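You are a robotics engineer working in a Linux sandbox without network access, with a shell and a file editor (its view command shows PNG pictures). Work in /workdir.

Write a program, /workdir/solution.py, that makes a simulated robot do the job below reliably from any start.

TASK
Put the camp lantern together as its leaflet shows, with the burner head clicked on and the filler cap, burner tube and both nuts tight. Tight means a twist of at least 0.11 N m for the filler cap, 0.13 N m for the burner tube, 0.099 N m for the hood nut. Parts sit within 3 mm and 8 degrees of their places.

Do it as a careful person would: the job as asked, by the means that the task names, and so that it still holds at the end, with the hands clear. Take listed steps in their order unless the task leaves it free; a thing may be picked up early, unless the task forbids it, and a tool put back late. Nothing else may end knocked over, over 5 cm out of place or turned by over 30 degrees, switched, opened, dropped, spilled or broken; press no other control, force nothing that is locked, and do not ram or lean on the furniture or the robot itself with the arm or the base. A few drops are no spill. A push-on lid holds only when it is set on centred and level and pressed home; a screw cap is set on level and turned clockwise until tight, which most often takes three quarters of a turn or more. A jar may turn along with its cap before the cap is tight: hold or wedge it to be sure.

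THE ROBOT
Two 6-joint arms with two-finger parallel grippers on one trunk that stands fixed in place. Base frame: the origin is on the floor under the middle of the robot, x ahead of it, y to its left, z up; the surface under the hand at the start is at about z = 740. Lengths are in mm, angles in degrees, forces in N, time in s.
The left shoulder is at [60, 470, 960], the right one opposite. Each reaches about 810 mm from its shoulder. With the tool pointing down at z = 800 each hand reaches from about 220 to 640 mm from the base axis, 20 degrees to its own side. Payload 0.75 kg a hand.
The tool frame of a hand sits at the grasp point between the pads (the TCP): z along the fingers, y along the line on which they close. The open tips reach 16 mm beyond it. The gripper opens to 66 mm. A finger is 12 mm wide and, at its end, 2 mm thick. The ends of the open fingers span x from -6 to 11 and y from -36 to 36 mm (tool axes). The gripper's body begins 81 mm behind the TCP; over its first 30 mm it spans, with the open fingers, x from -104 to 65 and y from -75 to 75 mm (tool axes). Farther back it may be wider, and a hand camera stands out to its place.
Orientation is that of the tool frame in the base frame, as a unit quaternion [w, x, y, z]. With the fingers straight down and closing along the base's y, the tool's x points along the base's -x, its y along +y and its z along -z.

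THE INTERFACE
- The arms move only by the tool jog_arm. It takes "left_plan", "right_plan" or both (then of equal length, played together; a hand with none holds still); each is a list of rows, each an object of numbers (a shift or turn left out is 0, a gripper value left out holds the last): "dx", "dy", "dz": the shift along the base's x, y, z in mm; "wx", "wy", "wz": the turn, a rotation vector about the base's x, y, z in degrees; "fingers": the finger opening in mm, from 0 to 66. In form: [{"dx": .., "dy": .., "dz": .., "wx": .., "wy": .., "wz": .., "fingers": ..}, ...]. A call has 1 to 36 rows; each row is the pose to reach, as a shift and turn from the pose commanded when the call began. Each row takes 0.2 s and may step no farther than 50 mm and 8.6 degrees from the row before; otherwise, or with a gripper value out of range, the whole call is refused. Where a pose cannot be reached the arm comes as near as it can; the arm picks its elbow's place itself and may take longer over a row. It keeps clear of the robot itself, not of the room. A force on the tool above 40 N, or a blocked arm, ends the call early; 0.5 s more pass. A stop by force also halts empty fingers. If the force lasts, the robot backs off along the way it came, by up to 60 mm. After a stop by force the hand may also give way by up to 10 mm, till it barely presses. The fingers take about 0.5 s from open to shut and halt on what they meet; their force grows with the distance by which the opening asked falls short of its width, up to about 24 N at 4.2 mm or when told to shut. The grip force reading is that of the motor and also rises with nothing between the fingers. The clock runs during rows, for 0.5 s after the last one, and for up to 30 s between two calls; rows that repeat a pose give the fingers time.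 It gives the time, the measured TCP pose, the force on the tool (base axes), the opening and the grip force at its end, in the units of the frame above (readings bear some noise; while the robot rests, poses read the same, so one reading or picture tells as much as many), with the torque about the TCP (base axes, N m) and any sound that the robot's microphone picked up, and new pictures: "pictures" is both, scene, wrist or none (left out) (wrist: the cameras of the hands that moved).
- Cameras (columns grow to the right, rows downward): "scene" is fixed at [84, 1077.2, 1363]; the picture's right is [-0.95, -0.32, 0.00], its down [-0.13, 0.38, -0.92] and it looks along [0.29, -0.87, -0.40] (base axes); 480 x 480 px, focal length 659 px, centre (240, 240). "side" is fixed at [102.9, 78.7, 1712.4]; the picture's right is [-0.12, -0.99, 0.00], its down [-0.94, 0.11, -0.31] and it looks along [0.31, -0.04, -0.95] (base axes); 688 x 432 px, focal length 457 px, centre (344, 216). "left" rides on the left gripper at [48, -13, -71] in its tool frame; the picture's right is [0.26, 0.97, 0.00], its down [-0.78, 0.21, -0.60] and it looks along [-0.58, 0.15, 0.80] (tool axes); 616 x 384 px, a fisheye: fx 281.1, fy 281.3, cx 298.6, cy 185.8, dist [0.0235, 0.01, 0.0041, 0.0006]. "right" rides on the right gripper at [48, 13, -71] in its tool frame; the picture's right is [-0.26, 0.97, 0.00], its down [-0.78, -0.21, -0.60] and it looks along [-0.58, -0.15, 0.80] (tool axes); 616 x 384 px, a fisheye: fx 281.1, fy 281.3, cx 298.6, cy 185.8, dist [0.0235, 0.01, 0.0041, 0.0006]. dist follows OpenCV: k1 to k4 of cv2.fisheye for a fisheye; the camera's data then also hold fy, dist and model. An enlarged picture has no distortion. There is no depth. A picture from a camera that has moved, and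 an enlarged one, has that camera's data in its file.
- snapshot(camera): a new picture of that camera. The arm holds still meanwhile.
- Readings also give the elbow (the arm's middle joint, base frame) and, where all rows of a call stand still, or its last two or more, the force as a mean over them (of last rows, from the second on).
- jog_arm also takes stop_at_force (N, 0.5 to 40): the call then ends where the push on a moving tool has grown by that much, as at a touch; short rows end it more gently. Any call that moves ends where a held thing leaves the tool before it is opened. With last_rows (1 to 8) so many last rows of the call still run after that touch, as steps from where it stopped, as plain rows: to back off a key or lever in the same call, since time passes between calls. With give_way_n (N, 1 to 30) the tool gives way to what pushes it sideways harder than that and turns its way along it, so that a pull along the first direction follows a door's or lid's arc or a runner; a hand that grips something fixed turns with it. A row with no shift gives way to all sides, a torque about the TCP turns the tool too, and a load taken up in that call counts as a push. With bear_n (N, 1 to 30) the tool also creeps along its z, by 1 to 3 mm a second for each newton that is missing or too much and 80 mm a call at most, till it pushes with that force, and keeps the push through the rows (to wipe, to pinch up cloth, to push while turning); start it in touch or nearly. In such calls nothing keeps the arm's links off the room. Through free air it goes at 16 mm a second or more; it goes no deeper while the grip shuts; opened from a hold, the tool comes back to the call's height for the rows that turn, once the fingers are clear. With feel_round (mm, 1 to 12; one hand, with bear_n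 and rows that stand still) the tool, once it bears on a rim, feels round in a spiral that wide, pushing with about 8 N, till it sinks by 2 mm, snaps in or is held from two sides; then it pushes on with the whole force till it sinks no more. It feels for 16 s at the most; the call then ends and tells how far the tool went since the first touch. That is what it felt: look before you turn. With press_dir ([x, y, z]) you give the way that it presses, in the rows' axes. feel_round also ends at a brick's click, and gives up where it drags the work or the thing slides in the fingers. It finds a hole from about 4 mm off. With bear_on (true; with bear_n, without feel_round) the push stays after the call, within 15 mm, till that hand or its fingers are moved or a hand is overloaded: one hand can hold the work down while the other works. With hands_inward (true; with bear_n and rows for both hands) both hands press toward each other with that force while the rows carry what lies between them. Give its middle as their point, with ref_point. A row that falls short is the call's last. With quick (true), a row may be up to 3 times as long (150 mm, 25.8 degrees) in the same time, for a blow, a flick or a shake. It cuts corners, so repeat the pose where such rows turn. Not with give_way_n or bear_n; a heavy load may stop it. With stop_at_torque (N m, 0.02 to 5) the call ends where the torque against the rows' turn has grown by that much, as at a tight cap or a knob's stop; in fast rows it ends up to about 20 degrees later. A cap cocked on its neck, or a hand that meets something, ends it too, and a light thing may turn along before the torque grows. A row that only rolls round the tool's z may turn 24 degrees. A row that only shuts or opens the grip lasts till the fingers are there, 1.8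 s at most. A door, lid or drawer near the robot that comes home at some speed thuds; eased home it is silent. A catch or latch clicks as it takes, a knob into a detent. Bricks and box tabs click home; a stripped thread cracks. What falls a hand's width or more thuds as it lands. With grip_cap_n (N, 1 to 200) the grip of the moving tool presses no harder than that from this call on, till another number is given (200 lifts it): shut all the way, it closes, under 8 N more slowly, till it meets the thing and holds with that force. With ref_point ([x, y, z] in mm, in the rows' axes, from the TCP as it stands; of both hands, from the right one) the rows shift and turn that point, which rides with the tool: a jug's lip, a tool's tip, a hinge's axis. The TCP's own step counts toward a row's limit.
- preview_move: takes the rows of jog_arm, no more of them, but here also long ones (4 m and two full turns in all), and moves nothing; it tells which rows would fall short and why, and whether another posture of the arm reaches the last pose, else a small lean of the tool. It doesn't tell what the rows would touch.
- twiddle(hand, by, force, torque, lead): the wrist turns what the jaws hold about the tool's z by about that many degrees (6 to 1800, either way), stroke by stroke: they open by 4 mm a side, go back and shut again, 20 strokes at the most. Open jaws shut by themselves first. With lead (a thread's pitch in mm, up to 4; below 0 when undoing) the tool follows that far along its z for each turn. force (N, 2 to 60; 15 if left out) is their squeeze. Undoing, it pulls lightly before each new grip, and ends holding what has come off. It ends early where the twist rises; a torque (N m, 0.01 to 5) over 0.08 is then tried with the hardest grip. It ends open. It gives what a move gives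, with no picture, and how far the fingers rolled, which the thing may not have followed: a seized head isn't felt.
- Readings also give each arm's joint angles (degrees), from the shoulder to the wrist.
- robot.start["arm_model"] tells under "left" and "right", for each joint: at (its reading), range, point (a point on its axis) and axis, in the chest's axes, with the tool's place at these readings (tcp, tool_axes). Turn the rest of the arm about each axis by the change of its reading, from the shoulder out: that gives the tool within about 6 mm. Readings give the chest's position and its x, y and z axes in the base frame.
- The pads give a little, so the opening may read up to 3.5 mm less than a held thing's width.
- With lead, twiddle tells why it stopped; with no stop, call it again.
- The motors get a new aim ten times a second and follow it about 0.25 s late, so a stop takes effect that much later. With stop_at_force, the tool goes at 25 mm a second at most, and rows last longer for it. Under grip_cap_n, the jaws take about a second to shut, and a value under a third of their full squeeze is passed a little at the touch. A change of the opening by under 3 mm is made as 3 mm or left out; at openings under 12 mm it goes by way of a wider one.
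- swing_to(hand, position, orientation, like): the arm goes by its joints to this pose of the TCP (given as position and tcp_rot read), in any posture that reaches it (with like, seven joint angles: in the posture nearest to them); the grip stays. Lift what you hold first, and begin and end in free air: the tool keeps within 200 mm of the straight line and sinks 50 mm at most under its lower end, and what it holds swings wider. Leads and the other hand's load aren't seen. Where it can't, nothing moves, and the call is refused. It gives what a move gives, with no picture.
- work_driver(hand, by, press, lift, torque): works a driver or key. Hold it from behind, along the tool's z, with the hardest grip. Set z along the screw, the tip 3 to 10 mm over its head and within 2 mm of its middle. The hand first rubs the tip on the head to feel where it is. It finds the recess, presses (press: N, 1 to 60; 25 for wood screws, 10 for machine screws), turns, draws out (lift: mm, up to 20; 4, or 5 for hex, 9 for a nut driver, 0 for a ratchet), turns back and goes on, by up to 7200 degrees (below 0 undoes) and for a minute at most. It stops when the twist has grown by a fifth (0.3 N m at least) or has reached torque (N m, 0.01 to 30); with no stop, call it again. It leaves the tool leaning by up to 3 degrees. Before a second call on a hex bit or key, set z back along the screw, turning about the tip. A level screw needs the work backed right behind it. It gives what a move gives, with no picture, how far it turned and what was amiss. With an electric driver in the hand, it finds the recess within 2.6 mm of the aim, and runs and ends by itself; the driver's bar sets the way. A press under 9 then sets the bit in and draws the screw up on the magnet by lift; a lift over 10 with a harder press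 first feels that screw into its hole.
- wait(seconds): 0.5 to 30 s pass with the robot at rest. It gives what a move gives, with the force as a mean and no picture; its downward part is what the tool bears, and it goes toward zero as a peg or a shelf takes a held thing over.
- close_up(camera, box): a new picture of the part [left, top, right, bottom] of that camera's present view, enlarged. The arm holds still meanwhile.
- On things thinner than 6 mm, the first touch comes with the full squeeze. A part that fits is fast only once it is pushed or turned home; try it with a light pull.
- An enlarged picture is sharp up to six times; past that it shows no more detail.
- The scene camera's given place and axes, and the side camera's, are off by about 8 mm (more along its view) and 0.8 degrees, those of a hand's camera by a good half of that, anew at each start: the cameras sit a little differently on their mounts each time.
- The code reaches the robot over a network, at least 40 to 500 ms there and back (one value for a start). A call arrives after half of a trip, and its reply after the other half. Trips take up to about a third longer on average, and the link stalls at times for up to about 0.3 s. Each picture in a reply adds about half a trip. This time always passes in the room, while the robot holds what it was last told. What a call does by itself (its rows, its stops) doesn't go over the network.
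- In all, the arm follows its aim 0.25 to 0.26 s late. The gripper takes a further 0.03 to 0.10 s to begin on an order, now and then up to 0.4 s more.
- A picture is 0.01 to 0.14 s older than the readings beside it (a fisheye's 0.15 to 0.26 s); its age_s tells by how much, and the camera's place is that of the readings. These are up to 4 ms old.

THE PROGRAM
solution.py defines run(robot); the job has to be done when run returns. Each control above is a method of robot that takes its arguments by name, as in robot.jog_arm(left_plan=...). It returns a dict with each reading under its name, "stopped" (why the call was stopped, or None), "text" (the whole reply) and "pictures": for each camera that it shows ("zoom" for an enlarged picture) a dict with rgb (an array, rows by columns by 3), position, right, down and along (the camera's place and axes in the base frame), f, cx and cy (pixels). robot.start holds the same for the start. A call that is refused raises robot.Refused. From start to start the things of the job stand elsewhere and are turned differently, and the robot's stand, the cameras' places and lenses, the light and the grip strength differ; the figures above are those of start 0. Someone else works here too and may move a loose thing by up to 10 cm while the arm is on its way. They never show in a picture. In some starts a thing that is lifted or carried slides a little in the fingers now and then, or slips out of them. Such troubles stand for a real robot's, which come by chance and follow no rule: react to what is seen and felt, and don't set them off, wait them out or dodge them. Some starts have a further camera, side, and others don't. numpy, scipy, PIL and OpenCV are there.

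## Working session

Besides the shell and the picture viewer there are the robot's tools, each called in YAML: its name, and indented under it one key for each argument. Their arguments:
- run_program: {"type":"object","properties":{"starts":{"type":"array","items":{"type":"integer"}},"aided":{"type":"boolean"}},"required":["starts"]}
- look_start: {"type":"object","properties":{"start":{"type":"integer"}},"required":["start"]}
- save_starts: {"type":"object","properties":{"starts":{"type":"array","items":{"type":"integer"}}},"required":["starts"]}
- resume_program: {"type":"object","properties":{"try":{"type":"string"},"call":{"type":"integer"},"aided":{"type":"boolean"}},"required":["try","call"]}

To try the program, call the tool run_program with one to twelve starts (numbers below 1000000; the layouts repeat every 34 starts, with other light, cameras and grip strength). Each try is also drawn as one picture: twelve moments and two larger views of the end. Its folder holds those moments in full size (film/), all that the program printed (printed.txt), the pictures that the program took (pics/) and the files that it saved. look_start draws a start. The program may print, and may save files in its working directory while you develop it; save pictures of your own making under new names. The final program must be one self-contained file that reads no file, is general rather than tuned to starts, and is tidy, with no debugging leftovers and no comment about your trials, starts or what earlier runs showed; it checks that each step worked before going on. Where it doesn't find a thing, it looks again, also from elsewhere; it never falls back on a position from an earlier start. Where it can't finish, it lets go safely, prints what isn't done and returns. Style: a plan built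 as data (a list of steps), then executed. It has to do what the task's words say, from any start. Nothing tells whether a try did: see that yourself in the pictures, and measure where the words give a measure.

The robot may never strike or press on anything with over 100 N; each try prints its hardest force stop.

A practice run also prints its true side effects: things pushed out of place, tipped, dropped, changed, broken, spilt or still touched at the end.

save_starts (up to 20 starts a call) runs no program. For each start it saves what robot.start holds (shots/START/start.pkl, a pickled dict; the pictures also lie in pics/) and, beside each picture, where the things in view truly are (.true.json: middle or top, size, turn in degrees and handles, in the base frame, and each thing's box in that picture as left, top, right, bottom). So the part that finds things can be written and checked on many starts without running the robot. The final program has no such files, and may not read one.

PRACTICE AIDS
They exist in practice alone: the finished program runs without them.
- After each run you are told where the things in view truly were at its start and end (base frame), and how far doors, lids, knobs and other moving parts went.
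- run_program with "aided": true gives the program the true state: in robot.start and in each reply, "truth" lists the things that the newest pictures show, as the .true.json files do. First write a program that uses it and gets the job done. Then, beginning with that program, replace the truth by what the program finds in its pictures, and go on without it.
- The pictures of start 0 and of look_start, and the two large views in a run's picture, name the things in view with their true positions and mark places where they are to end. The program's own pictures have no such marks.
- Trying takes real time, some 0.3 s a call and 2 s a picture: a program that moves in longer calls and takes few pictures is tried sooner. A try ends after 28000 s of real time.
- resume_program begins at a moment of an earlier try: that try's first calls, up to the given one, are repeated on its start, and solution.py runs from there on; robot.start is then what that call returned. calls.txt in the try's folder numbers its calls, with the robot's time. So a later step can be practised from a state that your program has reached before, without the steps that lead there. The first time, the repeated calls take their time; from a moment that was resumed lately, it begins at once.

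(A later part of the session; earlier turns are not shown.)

```bash
cd /workdir; ls; wc -l src/*; cat src/a_head.py src/c_shapes.py
```

```text
__pycache__
dev
pics
runs
shots
solution.py
src
start0
   77 src/a_head.py
  374 src/b_vision.py
  109 src/c_shapes.py
  215 src/d_arm.py
  106 src/e_hand.py
   74 src/f_search.py
  255 src/g_scene.py
  301 src/h_job.py
  231 src/i_build.py
 1742 total
"""Puts the camp lantern together as its leaflet shows.

Every part is found by fitting the edges of its shape to the hand cameras'
pictures.  The tank is first slid to where both hands reach it from above;
then each part is taken, measured in the fingers, lined up with its seat,
set down and checked.  Lengths are in mm; poses are 4 x 4 matrices.
"""
import copy
from dataclasses import dataclass
from functools import lru_cache

import cv2
import numpy as np
from scipy.sparse import coo_matrix, csgraph
from scipy.spatial import ConvexHull, cKDTree
from scipy.spatial.transform import Rotation


# ---------------------------------------------------------------- geometry

def pose(shift=(0, 0, 0), turn=(0, 0, 0)):
    """The pose with this shift and this rotation vector (degrees)."""
    T = np.eye(4)
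    T[:3, :3] = Rotation.from_rotvec(np.array(turn, float), degrees=True).as_matrix()
    T[:3, 3] = shift
    return T


def inv(T):
    U = np.eye(4)
    U[:3, :3] = T[:3, :3].T
    U[:3, 3] = -T[:3, :3].T @ T[:3, 3]
    return U


def apply(T, points):
    return np.asarray(points, float) @ T[:3, :3].T + T[:3, 3]


def turn_of(T):
    """The rotation vector of a pose, in degrees."""
    return Rotation.from_matrix(T[:3, :3]).as_rotvec(degrees=True)


def yaw_of(T):
    return np.degrees(np.arctan2(T[1, 0], T[0, 0]))


def tilt_of(T):
    return np.degrees(np.arccos(np.clip(T[2, 2], -1, 1)))


def upright(point, yaw=0.0):
    return pose(point, (0, 0, yaw))


def flat(T, height=740.0):
    """The upright pose at this height that is nearest to a pose."""
    return upright((*T[:2, 3], height), yaw_of(T))


def heading_of(tool):
    """Where a tool that points down has its back."""
    return np.degrees(np.arctan2(-tool[0, 1], tool[1, 1]))


def wrap(angle, period=360.0):
    return (angle + period / 2) % period - period / 2


def norm(v):
    return np.linalg.norm(v, axis=-1)


def unit(v):
    v = np.asarray(v, float)
    return v / np.maximum(norm(v), 1e-12)[..., None]


# -------------------------------------------------------------- the things

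TABLE = 740.0
ROD = 37.0      # from the lantern's axis to a rod
PORT = 41.1     # from the tank's axis to the pump bush and to the filler neck


def hole(radius, z, at):
    return Lathe([(radius + 0.5, z + 0.01, 0), (radius, z + 0.01), (radius, z - 0.01, 0)], at)


def rim(corners):
    return Lines([(corners[i], corners[i - 1]) for i in range(len(corners))])


SHAPES = {
    "tank": [
        Lathe([(0, 0), (58.8, 0), (58.8, 2, 0), (56.5, 4.9), (56.5, 41.5, 0), (55.6, 45.2, 0),
               (54.4, 48.6, 0), (52.4, 51, 0), (50.6, 52), (23.45, 52), (23.45, 54.9),
               (21.5, 57), (0, 57)]),
        Lathe([(8.35, 52), (8.35, 56.9), (5.45, 56.9), (5.45, 40)], (0, PORT)),
        Lathe([(8, 52), (8, 60.9), (7, 62), (0, 62)], (0, -PORT)),
        Hull(box((-5.95, 5.95), (-7.95, 7.95), (57, 84.9)) + box((-4.6, 4.6), (-6.5, 6.5), (87.3,))),
        Lathe([(3.95, 87.3), (3.95, 96.3), (2.95, 98), (0, 98)]),
        Placed([Lathe([(0, 65.5), (10.9, 65.5), (10.9, 71), (0, 71)]),
                Lathe([(2.4, 56.4, 0), (2.4, 65.5)])], pose((0, 0, 35.9), (0, -90, 0)))],
    "block": [Hull(box((-65, 65), (-85, 85), (0, 27)))],
    "plunger": [Lathe([(0, 0), (4.2, 0), (5, 0.8), (5, 5.6), (2.47, 5.6), (2.47, 36.4), (8.2, 36.4),
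                       (8.8, 37.1), (8.8, 48.9), (7.85, 50), (0, 50)])],
    "cap": [Lathe([(0, 0), (11.85, 0), (11.85, 9.45), (11.85, 12.9), (10.9, 14), (0, 14)])],
    "collar": [Lathe([(23.95, 0), (27, 0), (27, 27.3), (26.65, 27.8), (23.95, 27.8),
                      (23.95, 0)])],
    "frame": [
        Lathe([(0, 0), (43, 0), (43, 3), (32.35, 3), (32.35, 9), (29.6, 9), (29.6, 3), (13, 3),
               (13, 8), (0, 8)]),
        rim([(6.35, 8.35, 8), (-6.35, 8.35, 8), (-6.35, -8.35, 8), (6.35, -8.35, 8)]),
        *(Lathe([(2.3, 3), (2.3, 73.15), (2.3, 84.1), (1.4, 85.1), (0, 85.1)], (0, y))
          for y in (ROD, -ROD))],
    "tube": [Lathe([(0, 0), (8.85, 0), (8.85, 12.5), (6.45, 12.5), (6.45, 22), (4, 22), (4, 27),
                    (3, 28), (0, 28)])],
    "head": [Lathe([(0, 0), (12.9, 0), (12.9, 2.8), (12, 3.9, 0), (8, 3.9), (8, 12, 0),
                    (6.45, 14.2), (0, 14.2)])],
    "mantle": [Lathe([(0, 0), (11.5, 0), (11.5, 11.6), (11.5, 11.9, 0), (12, 17.6, 0),
                      (10.5, 22.6, 0), (6.2, 26, 0), (2.9, 27, 0), (0, 27)])],
    "globe": [Placed([Lathe([(26.3, 0), (29.1, 0), (29.1, 68), (26.3, 68), (26.3, 0)])],
                     clear=True)],
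    "hood": [Lathe([(0, 0), (48, 0), (48, 3), (21, 3), (21, 12.4, 0), (20.2, 13.3, 0),
                    (10, 15.3, 0), (0, 16)]),
             *(hole(3.25, 3, (0, y)) for y in (ROD, -ROD))],
    "nut": [Lathe([(0, 0), (5.5, 0), (5.5, 10.3), (7.95, 10.3), (7.95, 20.5), (7.5, 21), (2.75, 21),
                   (2.75, 10, 0)])],
}

# Where the small parts stand on the block.
ON_BLOCK = {"plunger": (-38, 58, 5), "cap": (-38, 0, 27), "tube": (-38, -58, 27),
            "nut 1": (38, 58, 27), "nut 2": (38, 0, 27), "head": (38, -58, 27)}


def kind_of(name):
    return name.split()[0]


def shape_of(name):
    return SHAPES[kind_of(name)]


@dataclass
class Thread:
    """How a part is screwed down."""
    travel: float           # from where it is set on to its seat
    turn: float             # degrees that this takes
    stroke: float           # degrees that the fingers have room for, to either side
    tight: float            # N m


@dataclass
class Part:
    """How a part is held and where it goes."""
    width: float            # between the fingers
    tips: float             # height of the finger tips over its foot
    seat: tuple             # of its foot on the tank
    gates: tuple            # heights of its foot where it meets a narrow place
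    depth: float = 3.0      # by which it sinks past such a place when it is in
    lean: float = 50        # of the hand, at the most
    squeeze: float = 200    # of the grip, in N
    framed: bool = False    # whether the frame, not the tank, sets its place
    keyed: bool = False     # whether it goes on only in line with the rods
    across: tuple = None    # turns of the hand against the part that may be used
    thread: Thread = None
    clicks: bool = False


NUT = Thread(4, 1800, 55, 0.099)
PARTS = {
    "tank": Part(16, 62, (0, 0, 0), (), across=(-20, -10, 0, 10, 20)),
    "cap": Part(23.7, 4.5, (0, -PORT, 53), (62,), lean=0, thread=Thread(4, 1100, 45, 0.11)),
    "plunger": Part(17.6, 39, (0, PORT, 21), (57,)),
    "collar": Part(54, 15, (0, 0, 52), (57,)),
    "frame": Part(26, 3.8, (0, 0, 80), (98, 86), keyed=True, across=(70, 80, 90, 100, 110)),
    "tube": Part(17.7, 4, (0, 0, 88), (98,), lean=0, thread=Thread(5, 1470, 22, 0.13)),
    "head": Part(16, 5, (0, 0, 110), (116,), depth=1.3, lean=20, clicks=True),
    "mantle": Part(23, 7, (0, 0, 114), (124.2,), squeeze=14),
    "globe": Part(58.2, 50, (0, 0, 83), (165, 89), squeeze=16, framed=True),
    "hood": Part(42, 5, (0, 0, 151), (165,), framed=True, keyed=True),
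    "nut 1": Part(15.9, 13.5, (0, ROD, 154), (165,), lean=0, framed=True, thread=NUT),
    "nut 2": Part(15.9, 13.5, (0, -ROD, 154), (165,), lean=0, framed=True, thread=NUT),
}
```

```bash
cd /workdir; cat src/d_arm.py src/e_hand.py
```

```text
# ---------------------------------------------------------------- the arms

class Trouble(Exception):
    """A step that did not work."""


class Lost(Trouble):
    """A thing is not where it was."""


def spin(axis, degrees):
    """Rotation matrices about y or z, for any number of angles."""
    c, s = np.cos(np.radians(degrees)), np.sin(np.radians(degrees))
    o, i = 0 * c, 0 * c + 1
    rows = [c, o, s, o, i, o, -s, o, c] if axis == "y" else [c, -s, o, s, c, o, o, o, i]
    return np.stack(rows, -1).reshape(*np.shape(c), 3, 3)


def pointing(tcp, heading, lean=0.0, roll=0.0):
    """A tool pose: the fingers lean from straight down toward the heading; without
    roll they close across the heading and the camera is on the near side."""
    T = np.eye(4)
    T[:3, :3] = spin("z", heading) @ spin("y", 180.0 - lean) @ spin("z", roll)
    T[:3, 3] = tcp
    return T


class Links:
    """The kinematics of an arm.  Its angles are the waist's, the upper arm's from
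    upright, the elbow's bend, the forearm's roll, the wrist's bend and the hand's roll."""

    def __init__(self, start, side):
        model = start["arm_model"][side]
        shoulder, elbow, wrist = np.array(model["point"])[[1, 3, 5]]
        self.shoulder = start["chest position"] + shoulder @ np.array(start["chest axes"])
        self.upper, self.fore = norm(elbow - shoulder), norm(wrist - elbow)
        self.hand = norm(model["tcp"] - wrist)

    def chain(self, q):
        """The tool's pose, and each joint's axis and a point on it."""
        waist = spin("z", q[0])
        upper = waist @ spin("y", q[1])
        fore = upper @ spin("y", q[2]) @ spin("z", q[3])
        elbow = self.shoulder + self.upper * upper[:, 2]
        wrist = elbow + self.fore * fore[:, 2]
        T = np.eye(4)
        T[:3, :3] = fore @ spin("y", q[4]) @ spin("z", q[5])
        T[:3, 3] = wrist + self.hand * T[:3, 2]
        axes = np.array([waist[:, 2], waist[:, 1], waist[:, 1], fore[:, 2], fore[:, 1], T[:3, 2]])
        return T, axes, np.array([self.shoulder, self.shoulder, elbow, wrist, wrist, wrist])

    def pose(self, q):
        return self.chain(q)[0]

    def rates(self, q, point):
        """How a point that rides with the tool shifts and turns for a degree of each joint."""
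        _, axes, points = self.chain(q)
        return np.c_[np.radians(np.cross(axes, point - points)), axes].T

    def angles(self, T):
        """The angles for a pose; the elbow is straight where it is out of reach."""
        w = T[:3, 3] - self.hand * T[:3, 2] - self.shoulder
        cos = (w @ w - self.upper ** 2 - self.fore ** 2) / (2 * self.upper * self.fore)
        bend = np.arccos(np.clip(cos, -1, 1))
        lift = (np.arctan2(norm(w[:2]), w[2])
                - np.arctan2(self.fore * np.sin(bend), self.upper + self.fore * np.cos(bend)))
        q = np.degrees([np.arctan2(w[1], w[0]), lift, bend])
        R = (spin("z", q[0]) @ spin("y", q[1] + q[2])).T @ T[:3, :3]
        return np.r_[q, np.degrees([np.arctan2(R[1, 2], R[0, 2]), np.arccos(R[2, 2].clip(-1, 1)),
                                    np.arctan2(R[2, 1], -R[2, 0])])]

    @staticmethod
    def room(q):
        """By how many degrees the angles keep clear of the limits and of straight joints."""
        return min(78 - q[1], q[2] - 16, 160 - q[2], 100 - abs(q[3]), q[4] - 15, 122 - q[4],
                   170 - abs(q[5]))


class Arm:
    """An arm with soft joints.  Each joint trails its aim by up to its PLAY, so a move
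    aims past its goal by that much, and the readings are used to correct what is left."""

    PLAY = np.array([0.10, 1.22, 0.28, 0.14, 0.14, 0.08])
    STIFFNESS = 1.2     # N for each mm by which the shoulder aims into what it presses on

    def __init__(self, robot, side):
        self.robot, self.side = robot, side
        self.links = Links(robot.start, side)
        self.offsets, self.snapped = np.zeros(6), False
        self.read(robot.start)
        self.aim, self.sag, self.tracked = self.q.copy(), np.array([0, -0.3, -0.5, 0, 0, 0]), True

    def read(self, reply):
        w, *xyz = reply[self.side + "_tcp_rot"]
        turn = Rotation.from_quat([*xyz, w]).as_rotvec(degrees=True)
        self.q = self.links.angles(pose(reply[self.side + "_position"], turn))
        self.gap = reply[self.side + "_finger_gap"]
        self.force = np.array(reply[self.side + "_contact_force"])
        self.torque = np.array(reply[self.side + "_torque"])
        self.reply = reply
        self.snapped |= any(sound in reply["text"] for sound in ("snap", "click"))

    @property
    def tool(self):
        """Where the tool is thought to be."""
        return self.links.pose(self.q + self.offsets)

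    def angles(self, T):
        """The readings at which the tool has this pose."""
        return self.links.angles(T) - self.offsets

    def send(self, aims, gap=None, **options):
        """Takes the motors' aims through these angles, and then the fingers to a gap.
        Tells whether they got there; any stop but one that was asked for is trouble."""
        steps = [self.aim]
        for aim in aims:
            step = inv(self.links.pose(steps[-1])) @ self.links.pose(aim)
            count = int(max(norm(step[:3, 3]) / 42, norm(turn_of(step)) / 7.8)) + 1
            steps += list(np.linspace(steps[-1], aim, count + 1)[1:])
        for first in range(1, len(steps), 35):
            base, rows = self.links.pose(self.aim + self.sag), []
            for aim in steps[first:first + 35]:
                T = self.links.pose(aim + self.sag)
                change = np.r_[T[:3, 3] - base[:3, 3], turn_of(T @ inv(base))]
                rows.append(dict(zip(("dx", "dy", "dz", "wx", "wy", "wz"), change.tolist())))
            if gap is not None and first + 35 >= len(steps):
                rows.append({**rows[-1], "fingers": float(gap)})
            self.read(self.robot.jog_arm(**{self.side + "_plan": rows}, **options))
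            self.aim, stopped = aim, self.reply["stopped"]
            if stopped:
                self.aim, self.tracked = self.q.copy(), False
                if "stop_at_torque" in options and "torque" in stopped:
                    return False
                raise Trouble(stopped)
        return True

    def follow(self, path, loaded=False):
        """Leads the joints along a path of readings, with their play taken up."""
        before, lag, aims = self.q, self.aim - self.q, []
        for last, q in zip([self.q, *path], path):
            lag = np.where(abs(q - last) > 0.01, np.sign(q - last) * self.PLAY, lag)
            aims += [q + lag] if aims else [last + lag, q + lag]
        self.send(aims + aims[-1:])
        if not loaded:
            self.find_aim(before, lag, range(6))

    def find_aim(self, before, lag, joints):
        """Joints that have just moved freely show where their aims truly lie."""
        moved = ((self.q - before) * np.sign(lag) > 0.15) | (abs(self.q - before) > 2)
        lag = np.where(moved, lag, (self.aim - self.q).clip(-self.PLAY, self.PLAY))
        off = np.where(np.isin(range(6), joints), self.q + lag - self.aim, 0)
        self.aim, self.sag = self.aim + off, self.sag - self.tracked * off
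        self.tracked |= moved[1:5].all()

    def line(self, target, pace=25.0, loaded=False):
        """Moves the tool straight to a pose, by pace mm a row at the most."""
        here = self.tool
        shift, turn = target[:3, 3] - here[:3, 3], turn_of(inv(here) @ target)
        count = int(max(norm(shift) / pace, norm(turn) / 7)) + 1
        path = [self.angles(pose(t * shift) @ here @ pose(turn=t * turn))
                for t in np.arange(1, count + 1) / count]
        if min(self.links.room(q) for q in path) < -4:
            raise Trouble("out of reach")
        self.follow(path, loaded)

    def slack(self):
        """The aim at which the arm stays where it is and presses on nothing."""
        return self.q + (self.aim - self.q).clip(-0.8 * self.PLAY, 0.8 * self.PLAY)

    def roll(self, angle, force=None, **options):
        """Turns the tool about its own axis, pressing it down with about this force."""
        aim = self.aim.copy()
        if force is not None:
            rate = abs(self.links.rates(self.q, self.tool[:3, 3])[2, 1])
            aim[1] = self.q[1] + self.PLAY[1] + force / self.STIFFNESS / rate
        return self.send([aim, aim + np.eye(6)[5] * angle], **options)

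    def twist(self):
        """The torque with which the tool is turned clockwise."""
        return -self.torque @ self.tool[:3, 2]

    def error(self, target, point=(0, 0, 0)):
        """The shift of a point of the tool, and the turn, that are missing to a pose."""
        return apply(target, point) - apply(self.tool, point), turn_of(target @ inv(self.tool))

    def steer(self, point, goal, slack=0.3):
        """One step that lowers a point of the tool to a goal by waist, shoulder and wrist.
        If something stops it above the goal, the shoulder presses it there lightly."""
        before, here, lag = self.q, apply(self.tool, point), self.aim - self.q
        J = self.links.rates(self.q + self.offsets, here)[:3]
        wrist = max((3, 4), key=lambda k: abs(np.linalg.det(J[:2, [0, k]])))
        sink = np.linalg.solve(J[:, [0, 1, wrist]], goal - here)[1]
        likely = np.clip(sink, 0, 2 / abs(J[2, 1])) * (lag[1] < self.PLAY[1] + 0.22)
        step = np.zeros(6)
        step[[0, wrist]] = np.linalg.solve(J[:2, [0, wrist]], (goal - here - likely * J[:, 1])[:2])
        step *= abs(step) * norm(J.T) > slack
        lag = np.where(step != 0, np.sign(step) * self.PLAY, lag)
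        step[1], lag[1] = sink, self.PLAY[1]
        self.send([self.q + lag + step] * 2)
        self.find_aim(before, lag, [0, wrist])

    def alight(self, target, point, across=0.7):
        """Brings a point of the tool from above to where it lies at a pose."""
        shift, turn = self.error(target, point)
        if not -7 < shift[2] < 2.5 or norm(turn) > 1.6 or norm(shift[:2]) > 5:
            if shift[2] > -7:
                self.line(pose((0, 0, 9)) @ target, 5)
            self.line(pose((0, 0, 3)) @ target, 4)
        for _ in range(6):
            shift, _ = self.error(target, point)
            if norm(shift[:2]) < across and shift[2] > -1.3:
                break
            self.steer(point, apply(target, point) + (0, 0, 0.5))


# --------------------------------------------------------------- the hands

TIPS = (0, 0, 14)


def both_fingers(points, gap):
    return [(np.array(points, float) + (0, gap / 2, 0)) * (1, side, 1) for side in (1, -1)]


def finger_lines(gap):
    front, back, notch = (8.1, -0.12, 16.2), (-1.9, -0.12, 16.2), (1.85, 1.67, -1.5)
    ends = [(front, back), (back, (-15.8, 3.76, -22.2)), (front, (13.6, 2.75, -12.2)),
            ((8.1, 1.7, 16.2), (13.6, 14.4, -12.2)), (notch, (4.9, 3.25, -17.2)),
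            (notch, (-5.65, 3.76, -22.2))]
    return [Lines(e) for e in both_fingers(ends, gap)]


def finger_bodies(gap):
    corners = (box((8.6, -2.4), (-0.5, 2.3), (16.7,)) + box((21, -26), (6, 24), (-40,))
               + box((29, -29), (6, 26), (-52,)) + box((29, -29), (6, 26), (-62,)))
    return [Hull(c, plain=True) for c in both_fingers(corners, gap)]


class Hand(Arm):
    """An arm with its fingers and its camera.  The offsets of its joints are learnt
    from things that are known to stand upright at a known height."""

    def __init__(self, robot, side):
        super().__init__(robot, side)
        self.lens = robot.start["pictures"][side]
        self.camera = inv(self.links.pose(self.q)) @ camera_pose(self.lens)
        self.sign = 1 if side == "left" else -1
        self.mount, self.measured = np.eye(4), False
        self.holds, self.held, self.resting = None, None, False
        back = np.linalg.inv(self.links.rates(self.q, self.tool[:3, 3]))
        self.vague = back @ spread(4, 4, 4, 2, 2, 2) @ back.T + 0.1 * np.eye(6)
        self.doubt, self.learnt_at = self.vague, self.q

    def load(self):
        return [Placed(shape_of(self.holds), self.tool @ self.held)] if self.holds else []

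    def picture(self, data):
        at = self.links.pose(self.q) @ self.camera
        at[:3, :3] = camera_pose(data)[:3, :3]
        picture = Picture(data, self.tool @ self.mount @ inv(self.links.pose(self.q)) @ at,
                          [Placed(finger_bodies(self.gap), self.tool)])
        picture.tool = self.tool
        return picture

    def snapshot(self):
        self.read(self.robot.wait(seconds=0.5))
        return self.picture(self.robot.snapshot(camera=self.side)["pictures"][self.side])

    def zoom(self, points):
        """An enlarged picture round these points."""
        self.read(self.robot.wait(seconds=0.5))
        view = Picture(self.lens, self.tool @ self.mount @ self.camera)
        pixels = view.project(points).clip(0, view.size)
        least = max(90, view.size[0] * view.scale(np.mean(points, 0)) / 8)
        size = min(max(np.ptp(pixels, axis=0).max(), least), view.size[1] - 2)
        corner = ((pixels.min(0) + pixels.max(0) - size) / 2).clip(0, view.size - size - 1)
        frame = [int(v) for v in (*corner, *(corner.astype(int) + size))]
        return self.picture(self.robot.close_up(camera=self.side, box=frame)["pictures"]["zoom"])

    def grip(self, gap, **options):
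        self.send([self.slack()] * 2, gap, **options)

    def find_fingers(self):
        """Measures where the fingers truly lie in the camera's view, half shut and open."""
        found = []
        for gap in (30, 66):
            self.grip(gap)
            lines = finger_lines(self.gap)
            ends = np.vstack([line.ends for line in lines]).reshape(-1, 3)
            view = self.zoom(apply(self.tool, np.vstack([ends + 8, ends - 8])))
            view.screens, tool = [], view.tool
            best = fit(view, lines, tool, spread(4, 4, 4, 0.1, 0.1, 0.1), 12)
            found.append(change(np.eye(4), inv(best.at) @ tool))
            if best.share < 0.5:
                return
        if norm(found[0] - found[1]) < 3:
            self.mount, self.measured = changed(self.mount, np.mean(found, 0)), True

    def measure(self, view, solids, guess, search, others, pivot, yaws):
        """Fits a thing that stands upright; a round one is given no yaws."""
        travel = min(norm((self.q - self.learnt_at)[:5]) / 150, 0.4)
        self.doubt, self.learnt_at = self.doubt + self.vague * (travel ** 2 + 0.001), self.q
        J = self.links.rates(self.q + self.offsets, apply(guess, pivot))
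        doubt = J @ self.doubt @ J.T + spread(60, 60, 0.2, 0.1, 0.1, 300 if len(yaws) else 0.1)
        found = fit(view, solids, guess, doubt, search, others, pivot, yaws)
        found.gain = -self.doubt @ J.T @ np.linalg.inv(doubt)
        found.step, found.gained = change(guess, found.at, pivot), doubt - found.doubt
        found.pivot, found.height = pivot, guess[2, 3]
        return found

    def learn(self, found):
        """Takes a measurement into the joints' offsets; gives the thing's pose."""
        before = self.tool
        self.offsets = self.offsets + found.gain @ found.step
        self.doubt = self.doubt - found.gain @ found.gained @ found.gain.T
        at = self.tool @ inv(before) @ found.at
        at = upright(apply(at, found.pivot), yaw_of(at)) @ pose(np.negative(found.pivot))
        at[2, 3] = found.height
        return at
```

```bash
cd /workdir; cat src/h_job.py
```

```text
# ----------------------------------------------------- looking and carrying

# Poses of the left hand from which the table is searched; the right one mirrors them.
LOOKOUTS = [((370, 190, 980), -5, 22), ((350, 170, 1000), 0, -12), ((390, 40, 960), -25, 22),
            ((450, 250, 960), -10, 15), ((300, 260, 960), -35, 0), ((470, 100, 960), -10, 25)]
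REST = ((270, 380, 1010), -10, 0)


def mirrored(hand, point, heading, lean):
    side = 1 if hand.side == "left" else -1
    return pointing(np.multiply(point, (1, side, 1)), side * heading, lean)


def middle_of(name):
    z = skin_of(name)[:, 2]
    return np.array([0, 0, (z.min() + z.max()) / 2])


class Bench:
    """The two hands at the table: what they see, and how they fetch things."""

    def __init__(self, robot):
        self.robot, self.scene = robot, Scene()
        self.left, self.right = self.hands = [Hand(robot, side) for side in ("left", "right")]

    def group(self, name):
        """A thing and the parts that ride on it."""
        scene = self.scene
        riders = {"tank": scene.built, "block": scene.pegged}.get(name, ())
        return [name, *riders]

    def close_view(self, hand, name, points, margin):
        view = hand.zoom(np.vstack([points + s * margin * a for s in (-1, 1) for a in np.eye(3)[:2]]))
        return view.by_blueness() if name == "globe" else view

    def look(self, hand, name, search=12.0, guess=None, swing=0, unsure=None):
        """Measures a standing thing in an enlarged picture; tells whether it is there."""
        scene, names = self.scene, self.group(name)
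        at = scene.at(name) if guess is None else guess
        solids = [Placed(shape_of(n), scene.on(name, n), lines=n == name or n not in ("globe", unsure))
                  for n in names]
        others = [scene.placed(n) for n in scene.names(*names)] + hand.load()
        view = self.close_view(hand, name, apply(at, Placed(solids).skin()[::3]), search + 3)
        swing = min(swing, SWINGS.get(name, -1))
        found = hand.measure(view, solids, at, search, others, middle_of(name),
                             np.arange(-swing, swing + 1, 10) if swing >= 0 else ())
        self.note(name, view, solids, others, found)
        faint = name == "globe" or name in scene.pegged or len(names) > 4 and name == "tank"
        enough = 0.4 if faint else 0.5 if guess is None else 0.6
        if found.share < enough or found.count < 40:
            return False
        scene.put(name, hand.learn(found))
        return True

    def note(self, *a):
        pass

    def search(self, hand, view, names):
        """Looks for these things in a wide picture; gives those that it did not find."""
        scene, missing = self.scene, []
        for name in names:
            taken = [(scene.at(n)[:3, 3], 65 if n == "block" else LOOKS[kind_of(n)][1])
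                     for n in scene.names(name)]
            for guess in candidates(view, name, taken):
                points = apply(guess, skin_of(name)[::5])
                if view.shows(points) > 0.75 and self.look(hand, name, 25, guess, swing=180):
                    break
            else:
                missing.append(name)
        return missing

    def find(self, names, hands=None):
        """Searches the table from one place after the other."""
        for lookout in LOOKOUTS:
            for hand in hands or self.hands:
                if names:
                    self.travel(hand, mirrored(hand, *lookout))
                    if not hand.measured:
                        hand.find_fingers()
                    names = self.search(hand, hand.snapshot(), names)
        if names:
            raise Trouble("cannot find the " + ", ".join(names))

    def raised(self, hand, tool, height):
        """The angles that hold the tool this high, nearer to the shoulder if need be."""
        tool = pose((0, 0, max(height - tool[2, 3], 0))) @ tool
        inward = unit((hand.links.shoulder - tool[:3, 3]) * (1, 1, 0))
        return next((q for q in (hand.angles(pose(d * inward) @ tool) for d in range(0, 150, 3))
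                     if q[2] > 15), hand.angles(tool))

    def travel(self, hand, target):
        """Takes a hand to a pose, with the other one out of its way."""
        for other in self.hands:
            if other is not hand:
                self.rest(other)
        hand.resting = False
        self.fly(hand, target)

    def rest(self, hand):
        if not hand.resting:
            self.fly(hand, mirrored(hand, *REST))
            hand.resting = True

    def fly(self, hand, target):
        """Takes a hand up, over what is in its way, and down to a pose."""
        here, scene = hand.tool, self.scene
        points = scene.points() if scene.names() else np.zeros((0, 3))
        load = Hull(apply(hand.held, skin_of(hand.holds)), True) if hand.holds else None

        def clear(q):
            return scene.clearance(hand.side, hand.links.pose(q + hand.offsets), hand.gap, points, load)

        def column(tool, top):
            return [self.raised(hand, tool, z)
                    for z in np.linspace(tool[2, 3], top, int(max(top - tool[2, 3], 0) / 22) + 2)]

        ways = []
        for top in min(here[2, 3], target[2, 3]) + np.arange(0, 260, 20):
            up, down = column(here, top), column(target, top)[::-1]
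            count = int(max(norm(change(hand.links.pose(up[-1]), hand.links.pose(down[0]))[:3]) / 25,
                            abs(up[-1] - down[0]).max() / 6.5)) + 2
            over = list(np.linspace(up[-1], down[0], count))
            least = min(map(clear, over))
            ways.append((min(least, 14) - top / 1000, up + over[1:-1] + down))
            if least > 14 or least > min(map(clear, (hand.q, down[-1]))) - 1.5 and count < 4:
                break
        hand.follow(max(ways, key=lambda way: way[0])[1])

    def survey(self):
        self.find(["tank", "block", "hood", "frame", "collar", "mantle", "globe"])
        self.scene.back = self.scene.points()[:, 0].max() + 15

    def see_again(self, hand, name, search):
        """Measures a thing that is about to be taken."""
        scene = self.scene
        if name in scene.built:
            return self.see_again(hand, "tank", search)
        if name in scene.pegged and self.look(hand, "block", search):
            search = 5
        before = scene.at(name)
        if not self.look(hand, name, search, swing=10):
            raise Lost(name)
        if name not in SWINGS:
            scene.put(name, upright(scene.at(name)[:3, 3], yaw_of(before)))

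    def reach_for(self, hand, name, grip):
        """Brings the open fingers round a thing, by sight."""
        scene = self.scene
        hand.grip(opening(name))
        hover = grip @ pose((0, 0, -38))
        above = pose((0, 0, max(TABLE + 112 - apply(scene.at(name) @ hover, TIPS)[2], 0)))
        self.travel(hand, hand.links.pose(self.raised(hand, above @ scene.at(name) @ hover, 0)
                                          + hand.offsets))
        self.see_again(hand, name, 20)
        self.travel(hand, scene.at(name) @ hover)
        for _ in range(3):
            self.see_again(hand, name, 8)
            shift, turn = hand.error(scene.at(name) @ hover)
            if norm(shift) < 7 and norm(turn) < 3:
                break
            hand.line(scene.at(name) @ hover)
        target = scene.at(name) @ grip
        hand.line(target @ pose((0, 0, -18)), 8)
        hand.alight(target, TIPS, 0.9)

    def close_on(self, hand, name):
        part = PARTS[name]
        hand.grip(0, grip_cap_n=part.squeeze)
        if abs(hand.gap - part.width) > 4:
            raise Trouble(f"the fingers closed to {hand.gap:.0f} mm on the {name}")

    def take(self, hand, name, grip):
        scene, part = self.scene, PARTS[name]
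        self.reach_for(hand, name, grip)
        self.close_on(hand, name)
        held = inv(hand.tool) @ scene.at(name)
        held[1, 3] -= apply(held, (0, 0, part.tips))[1]
        hand.holds, hand.held = name, held
        scene.remove(name)
        self.lift(hand, 46 if name == "plunger" else 24, 6)
        self.see_load(hand)

    def lift(self, hand, height, pace):
        tool = hand.tool
        hand.follow([self.raised(hand, tool, tool[2, 3] + z)
                     for z in np.linspace(0, height, int(height / pace) + 2)[1:]])

    def see_load(self, hand):
        """Measures how the part lies in the fingers."""
        name, part = hand.holds, PARTS[hand.holds]
        view = self.close_view(hand, name, apply(hand.tool @ hand.held, skin_of(name)), 8)
        axes, fits = np.kron(np.eye(2), view.tool[:3, :3]), []
        for doubt, search in ((spread(1.2, 0.4, 1.2, 1.5, 2, 3 if part.keyed else 1), 4),
                              (spread(4, 0.5, 4, 2, 10, 4 if part.keyed else 1), 10)):
            fits.append(fit(view, shape_of(name), view.tool @ hand.held, axes @ doubt @ axes.T,
                            search, (), (0, 0, part.tips)))
        found = fits[fits[1].share > fits[0].share + 0.03]
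        self.note("held " + name, view, shape_of(name), [], found)
        if found.share < 0.4:
            raise Trouble(f"cannot see the {name} in the fingers")
        hand.held = inv(view.tool) @ found.at

    def height(self, hand):
        """Of the held part's foot over the table."""
        return (hand.tool @ hand.held)[2, 3] - TABLE

    def lower(self, hand, place, height):
        """One step of the held part's foot toward a point; gives the height that it is at."""
        hand.steer(hand.held[:3, 3], np.array([*place, TABLE + height]))
        return self.height(hand)

    def sink(self, hand, place, until):
        """Lowers the held part's foot to a height; tells whether nothing stood in the way."""
        goal = height = self.height(hand)
        while height > until and height - goal < 4.8:
            goal = min(goal, height + 1) - 1.3
            height = self.lower(hand, place, goal)
        return height <= until

    def put_down(self, hand, at):
        """Stands the held part on the table."""
        name = hand.holds
        self.travel(hand, pose((0, 0, 30)) @ at @ inv(hand.held))
        self.see_load(hand)
        hand.line(pose((0, 0, 8)) @ at @ inv(hand.held), 5)
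        self.sink(hand, at[:2, 3], -10)
        self.scene.put(name, flat(hand.tool @ hand.held))
        self.let_go(hand, name)
        self.see_again(hand, name, 8)

    def move(self, name, hand, grip, at):
        self.take(hand, name, grip)
        self.put_down(hand, at)

    def put_aside(self, name, way):
        """Takes a part out of the tank's way."""
        scene = self.scene
        for hand in sorted(self.hands, key=lambda h: norm(h.links.shoulder - scene.at(name)[:3, 3])):
            for grip, at in ways_to_move(scene, hand, name, free_spots(scene, [hand], name, way)):
                return self.move(name, hand, grip, at)
        raise Trouble(f"no room to put the {name} aside")

    def bring_near(self, name):
        """Moves a part to where a hand can take it in a grip that also sets it on."""
        scene = self.scene
        trial = copy.deepcopy(scene)
        trial.remove(name)
        for hand in sorted(self.hands, key=lambda h: norm(h.links.shoulder - scene.at(name)[:3, 3])):
            for grip, at in ways_to_move(scene, hand, name, free_spots(scene, {hand, self.left}, name)):
                trial.put(name, at)
                if best_grip(trial, self.hands, name):
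                    return self.move(name, hand, grip, at)
        raise Trouble(f"no hand can bring the {name} near")

    def slide_tank(self):
        """Slides the tank by its post to where the hands can work on it from above."""
        scene = self.scene
        way, yaw, blocking = tank_way(scene, *self.hands)
        for name in blocking:
            self.put_aside(name, way)
        for _ in range(10):
            at = scene.at("tank")
            way = way[norm(way - at[:2, 3]).argmin():]
            if norm(way[-1] - at[:2, 3]) < 9 and abs(wrap(yaw - yaw_of(at))) < 10:
                return
            self.slide(way, yaw)
        raise Trouble("the tank does not slide to its place")

    def slide(self, way, yaw):
        """One pull, as far along the way as one grip allows."""
        scene, best = self.scene, (-1, None)
        at, points = scene.at("tank"), scene.points("tank")
        length = np.r_[0, np.cumsum(norm(np.diff(way, axis=0)))]
        stops = np.linspace(0, length[-1], int(length[-1] / 20) + 3)
        for hand in self.hands:
            for value, heading, lean in ways_to_take(scene, hand, "tank"):
                grip = grip_pose("tank", heading, lean)
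                tools = [upright([*(np.interp(s, length, c) for c in way.T), TABLE],
                                 yaw_of(at) + t * wrap(yaw - yaw_of(at))) @ grip
                         for s, t in zip(stops, np.linspace(0, 1, len(stops)))]
                fits = np.cumprod([merit(scene, hand, [tool], 16, points) > 17 for tool in tools])
                value += 30 * fits.mean()
                if fits.sum() > 1 and value > best[0]:
                    best = value, (hand, grip, tools[1:min(fits.sum(), 9)])
        if best[1] is None:
            raise Trouble("no hand can slide the tank")
        hand, grip, tools = best[1]
        self.reach_for(hand, "tank", grip)
        self.close_on(hand, "tank")
        hand.follow([hand.angles(tool) for tool in tools], loaded=True)
        scene.put("tank", flat(hand.tool @ inv(grip)))
        self.let_go(hand, "tank")
        if not self.look(hand, "tank", 15, swing=20):
            self.find(["tank"], [hand])

    def let_go(self, hand, name, by=16):
        hand.grip(opening(name, by))
        hand.holds = None
        self.lift(hand, 40, 8)
```

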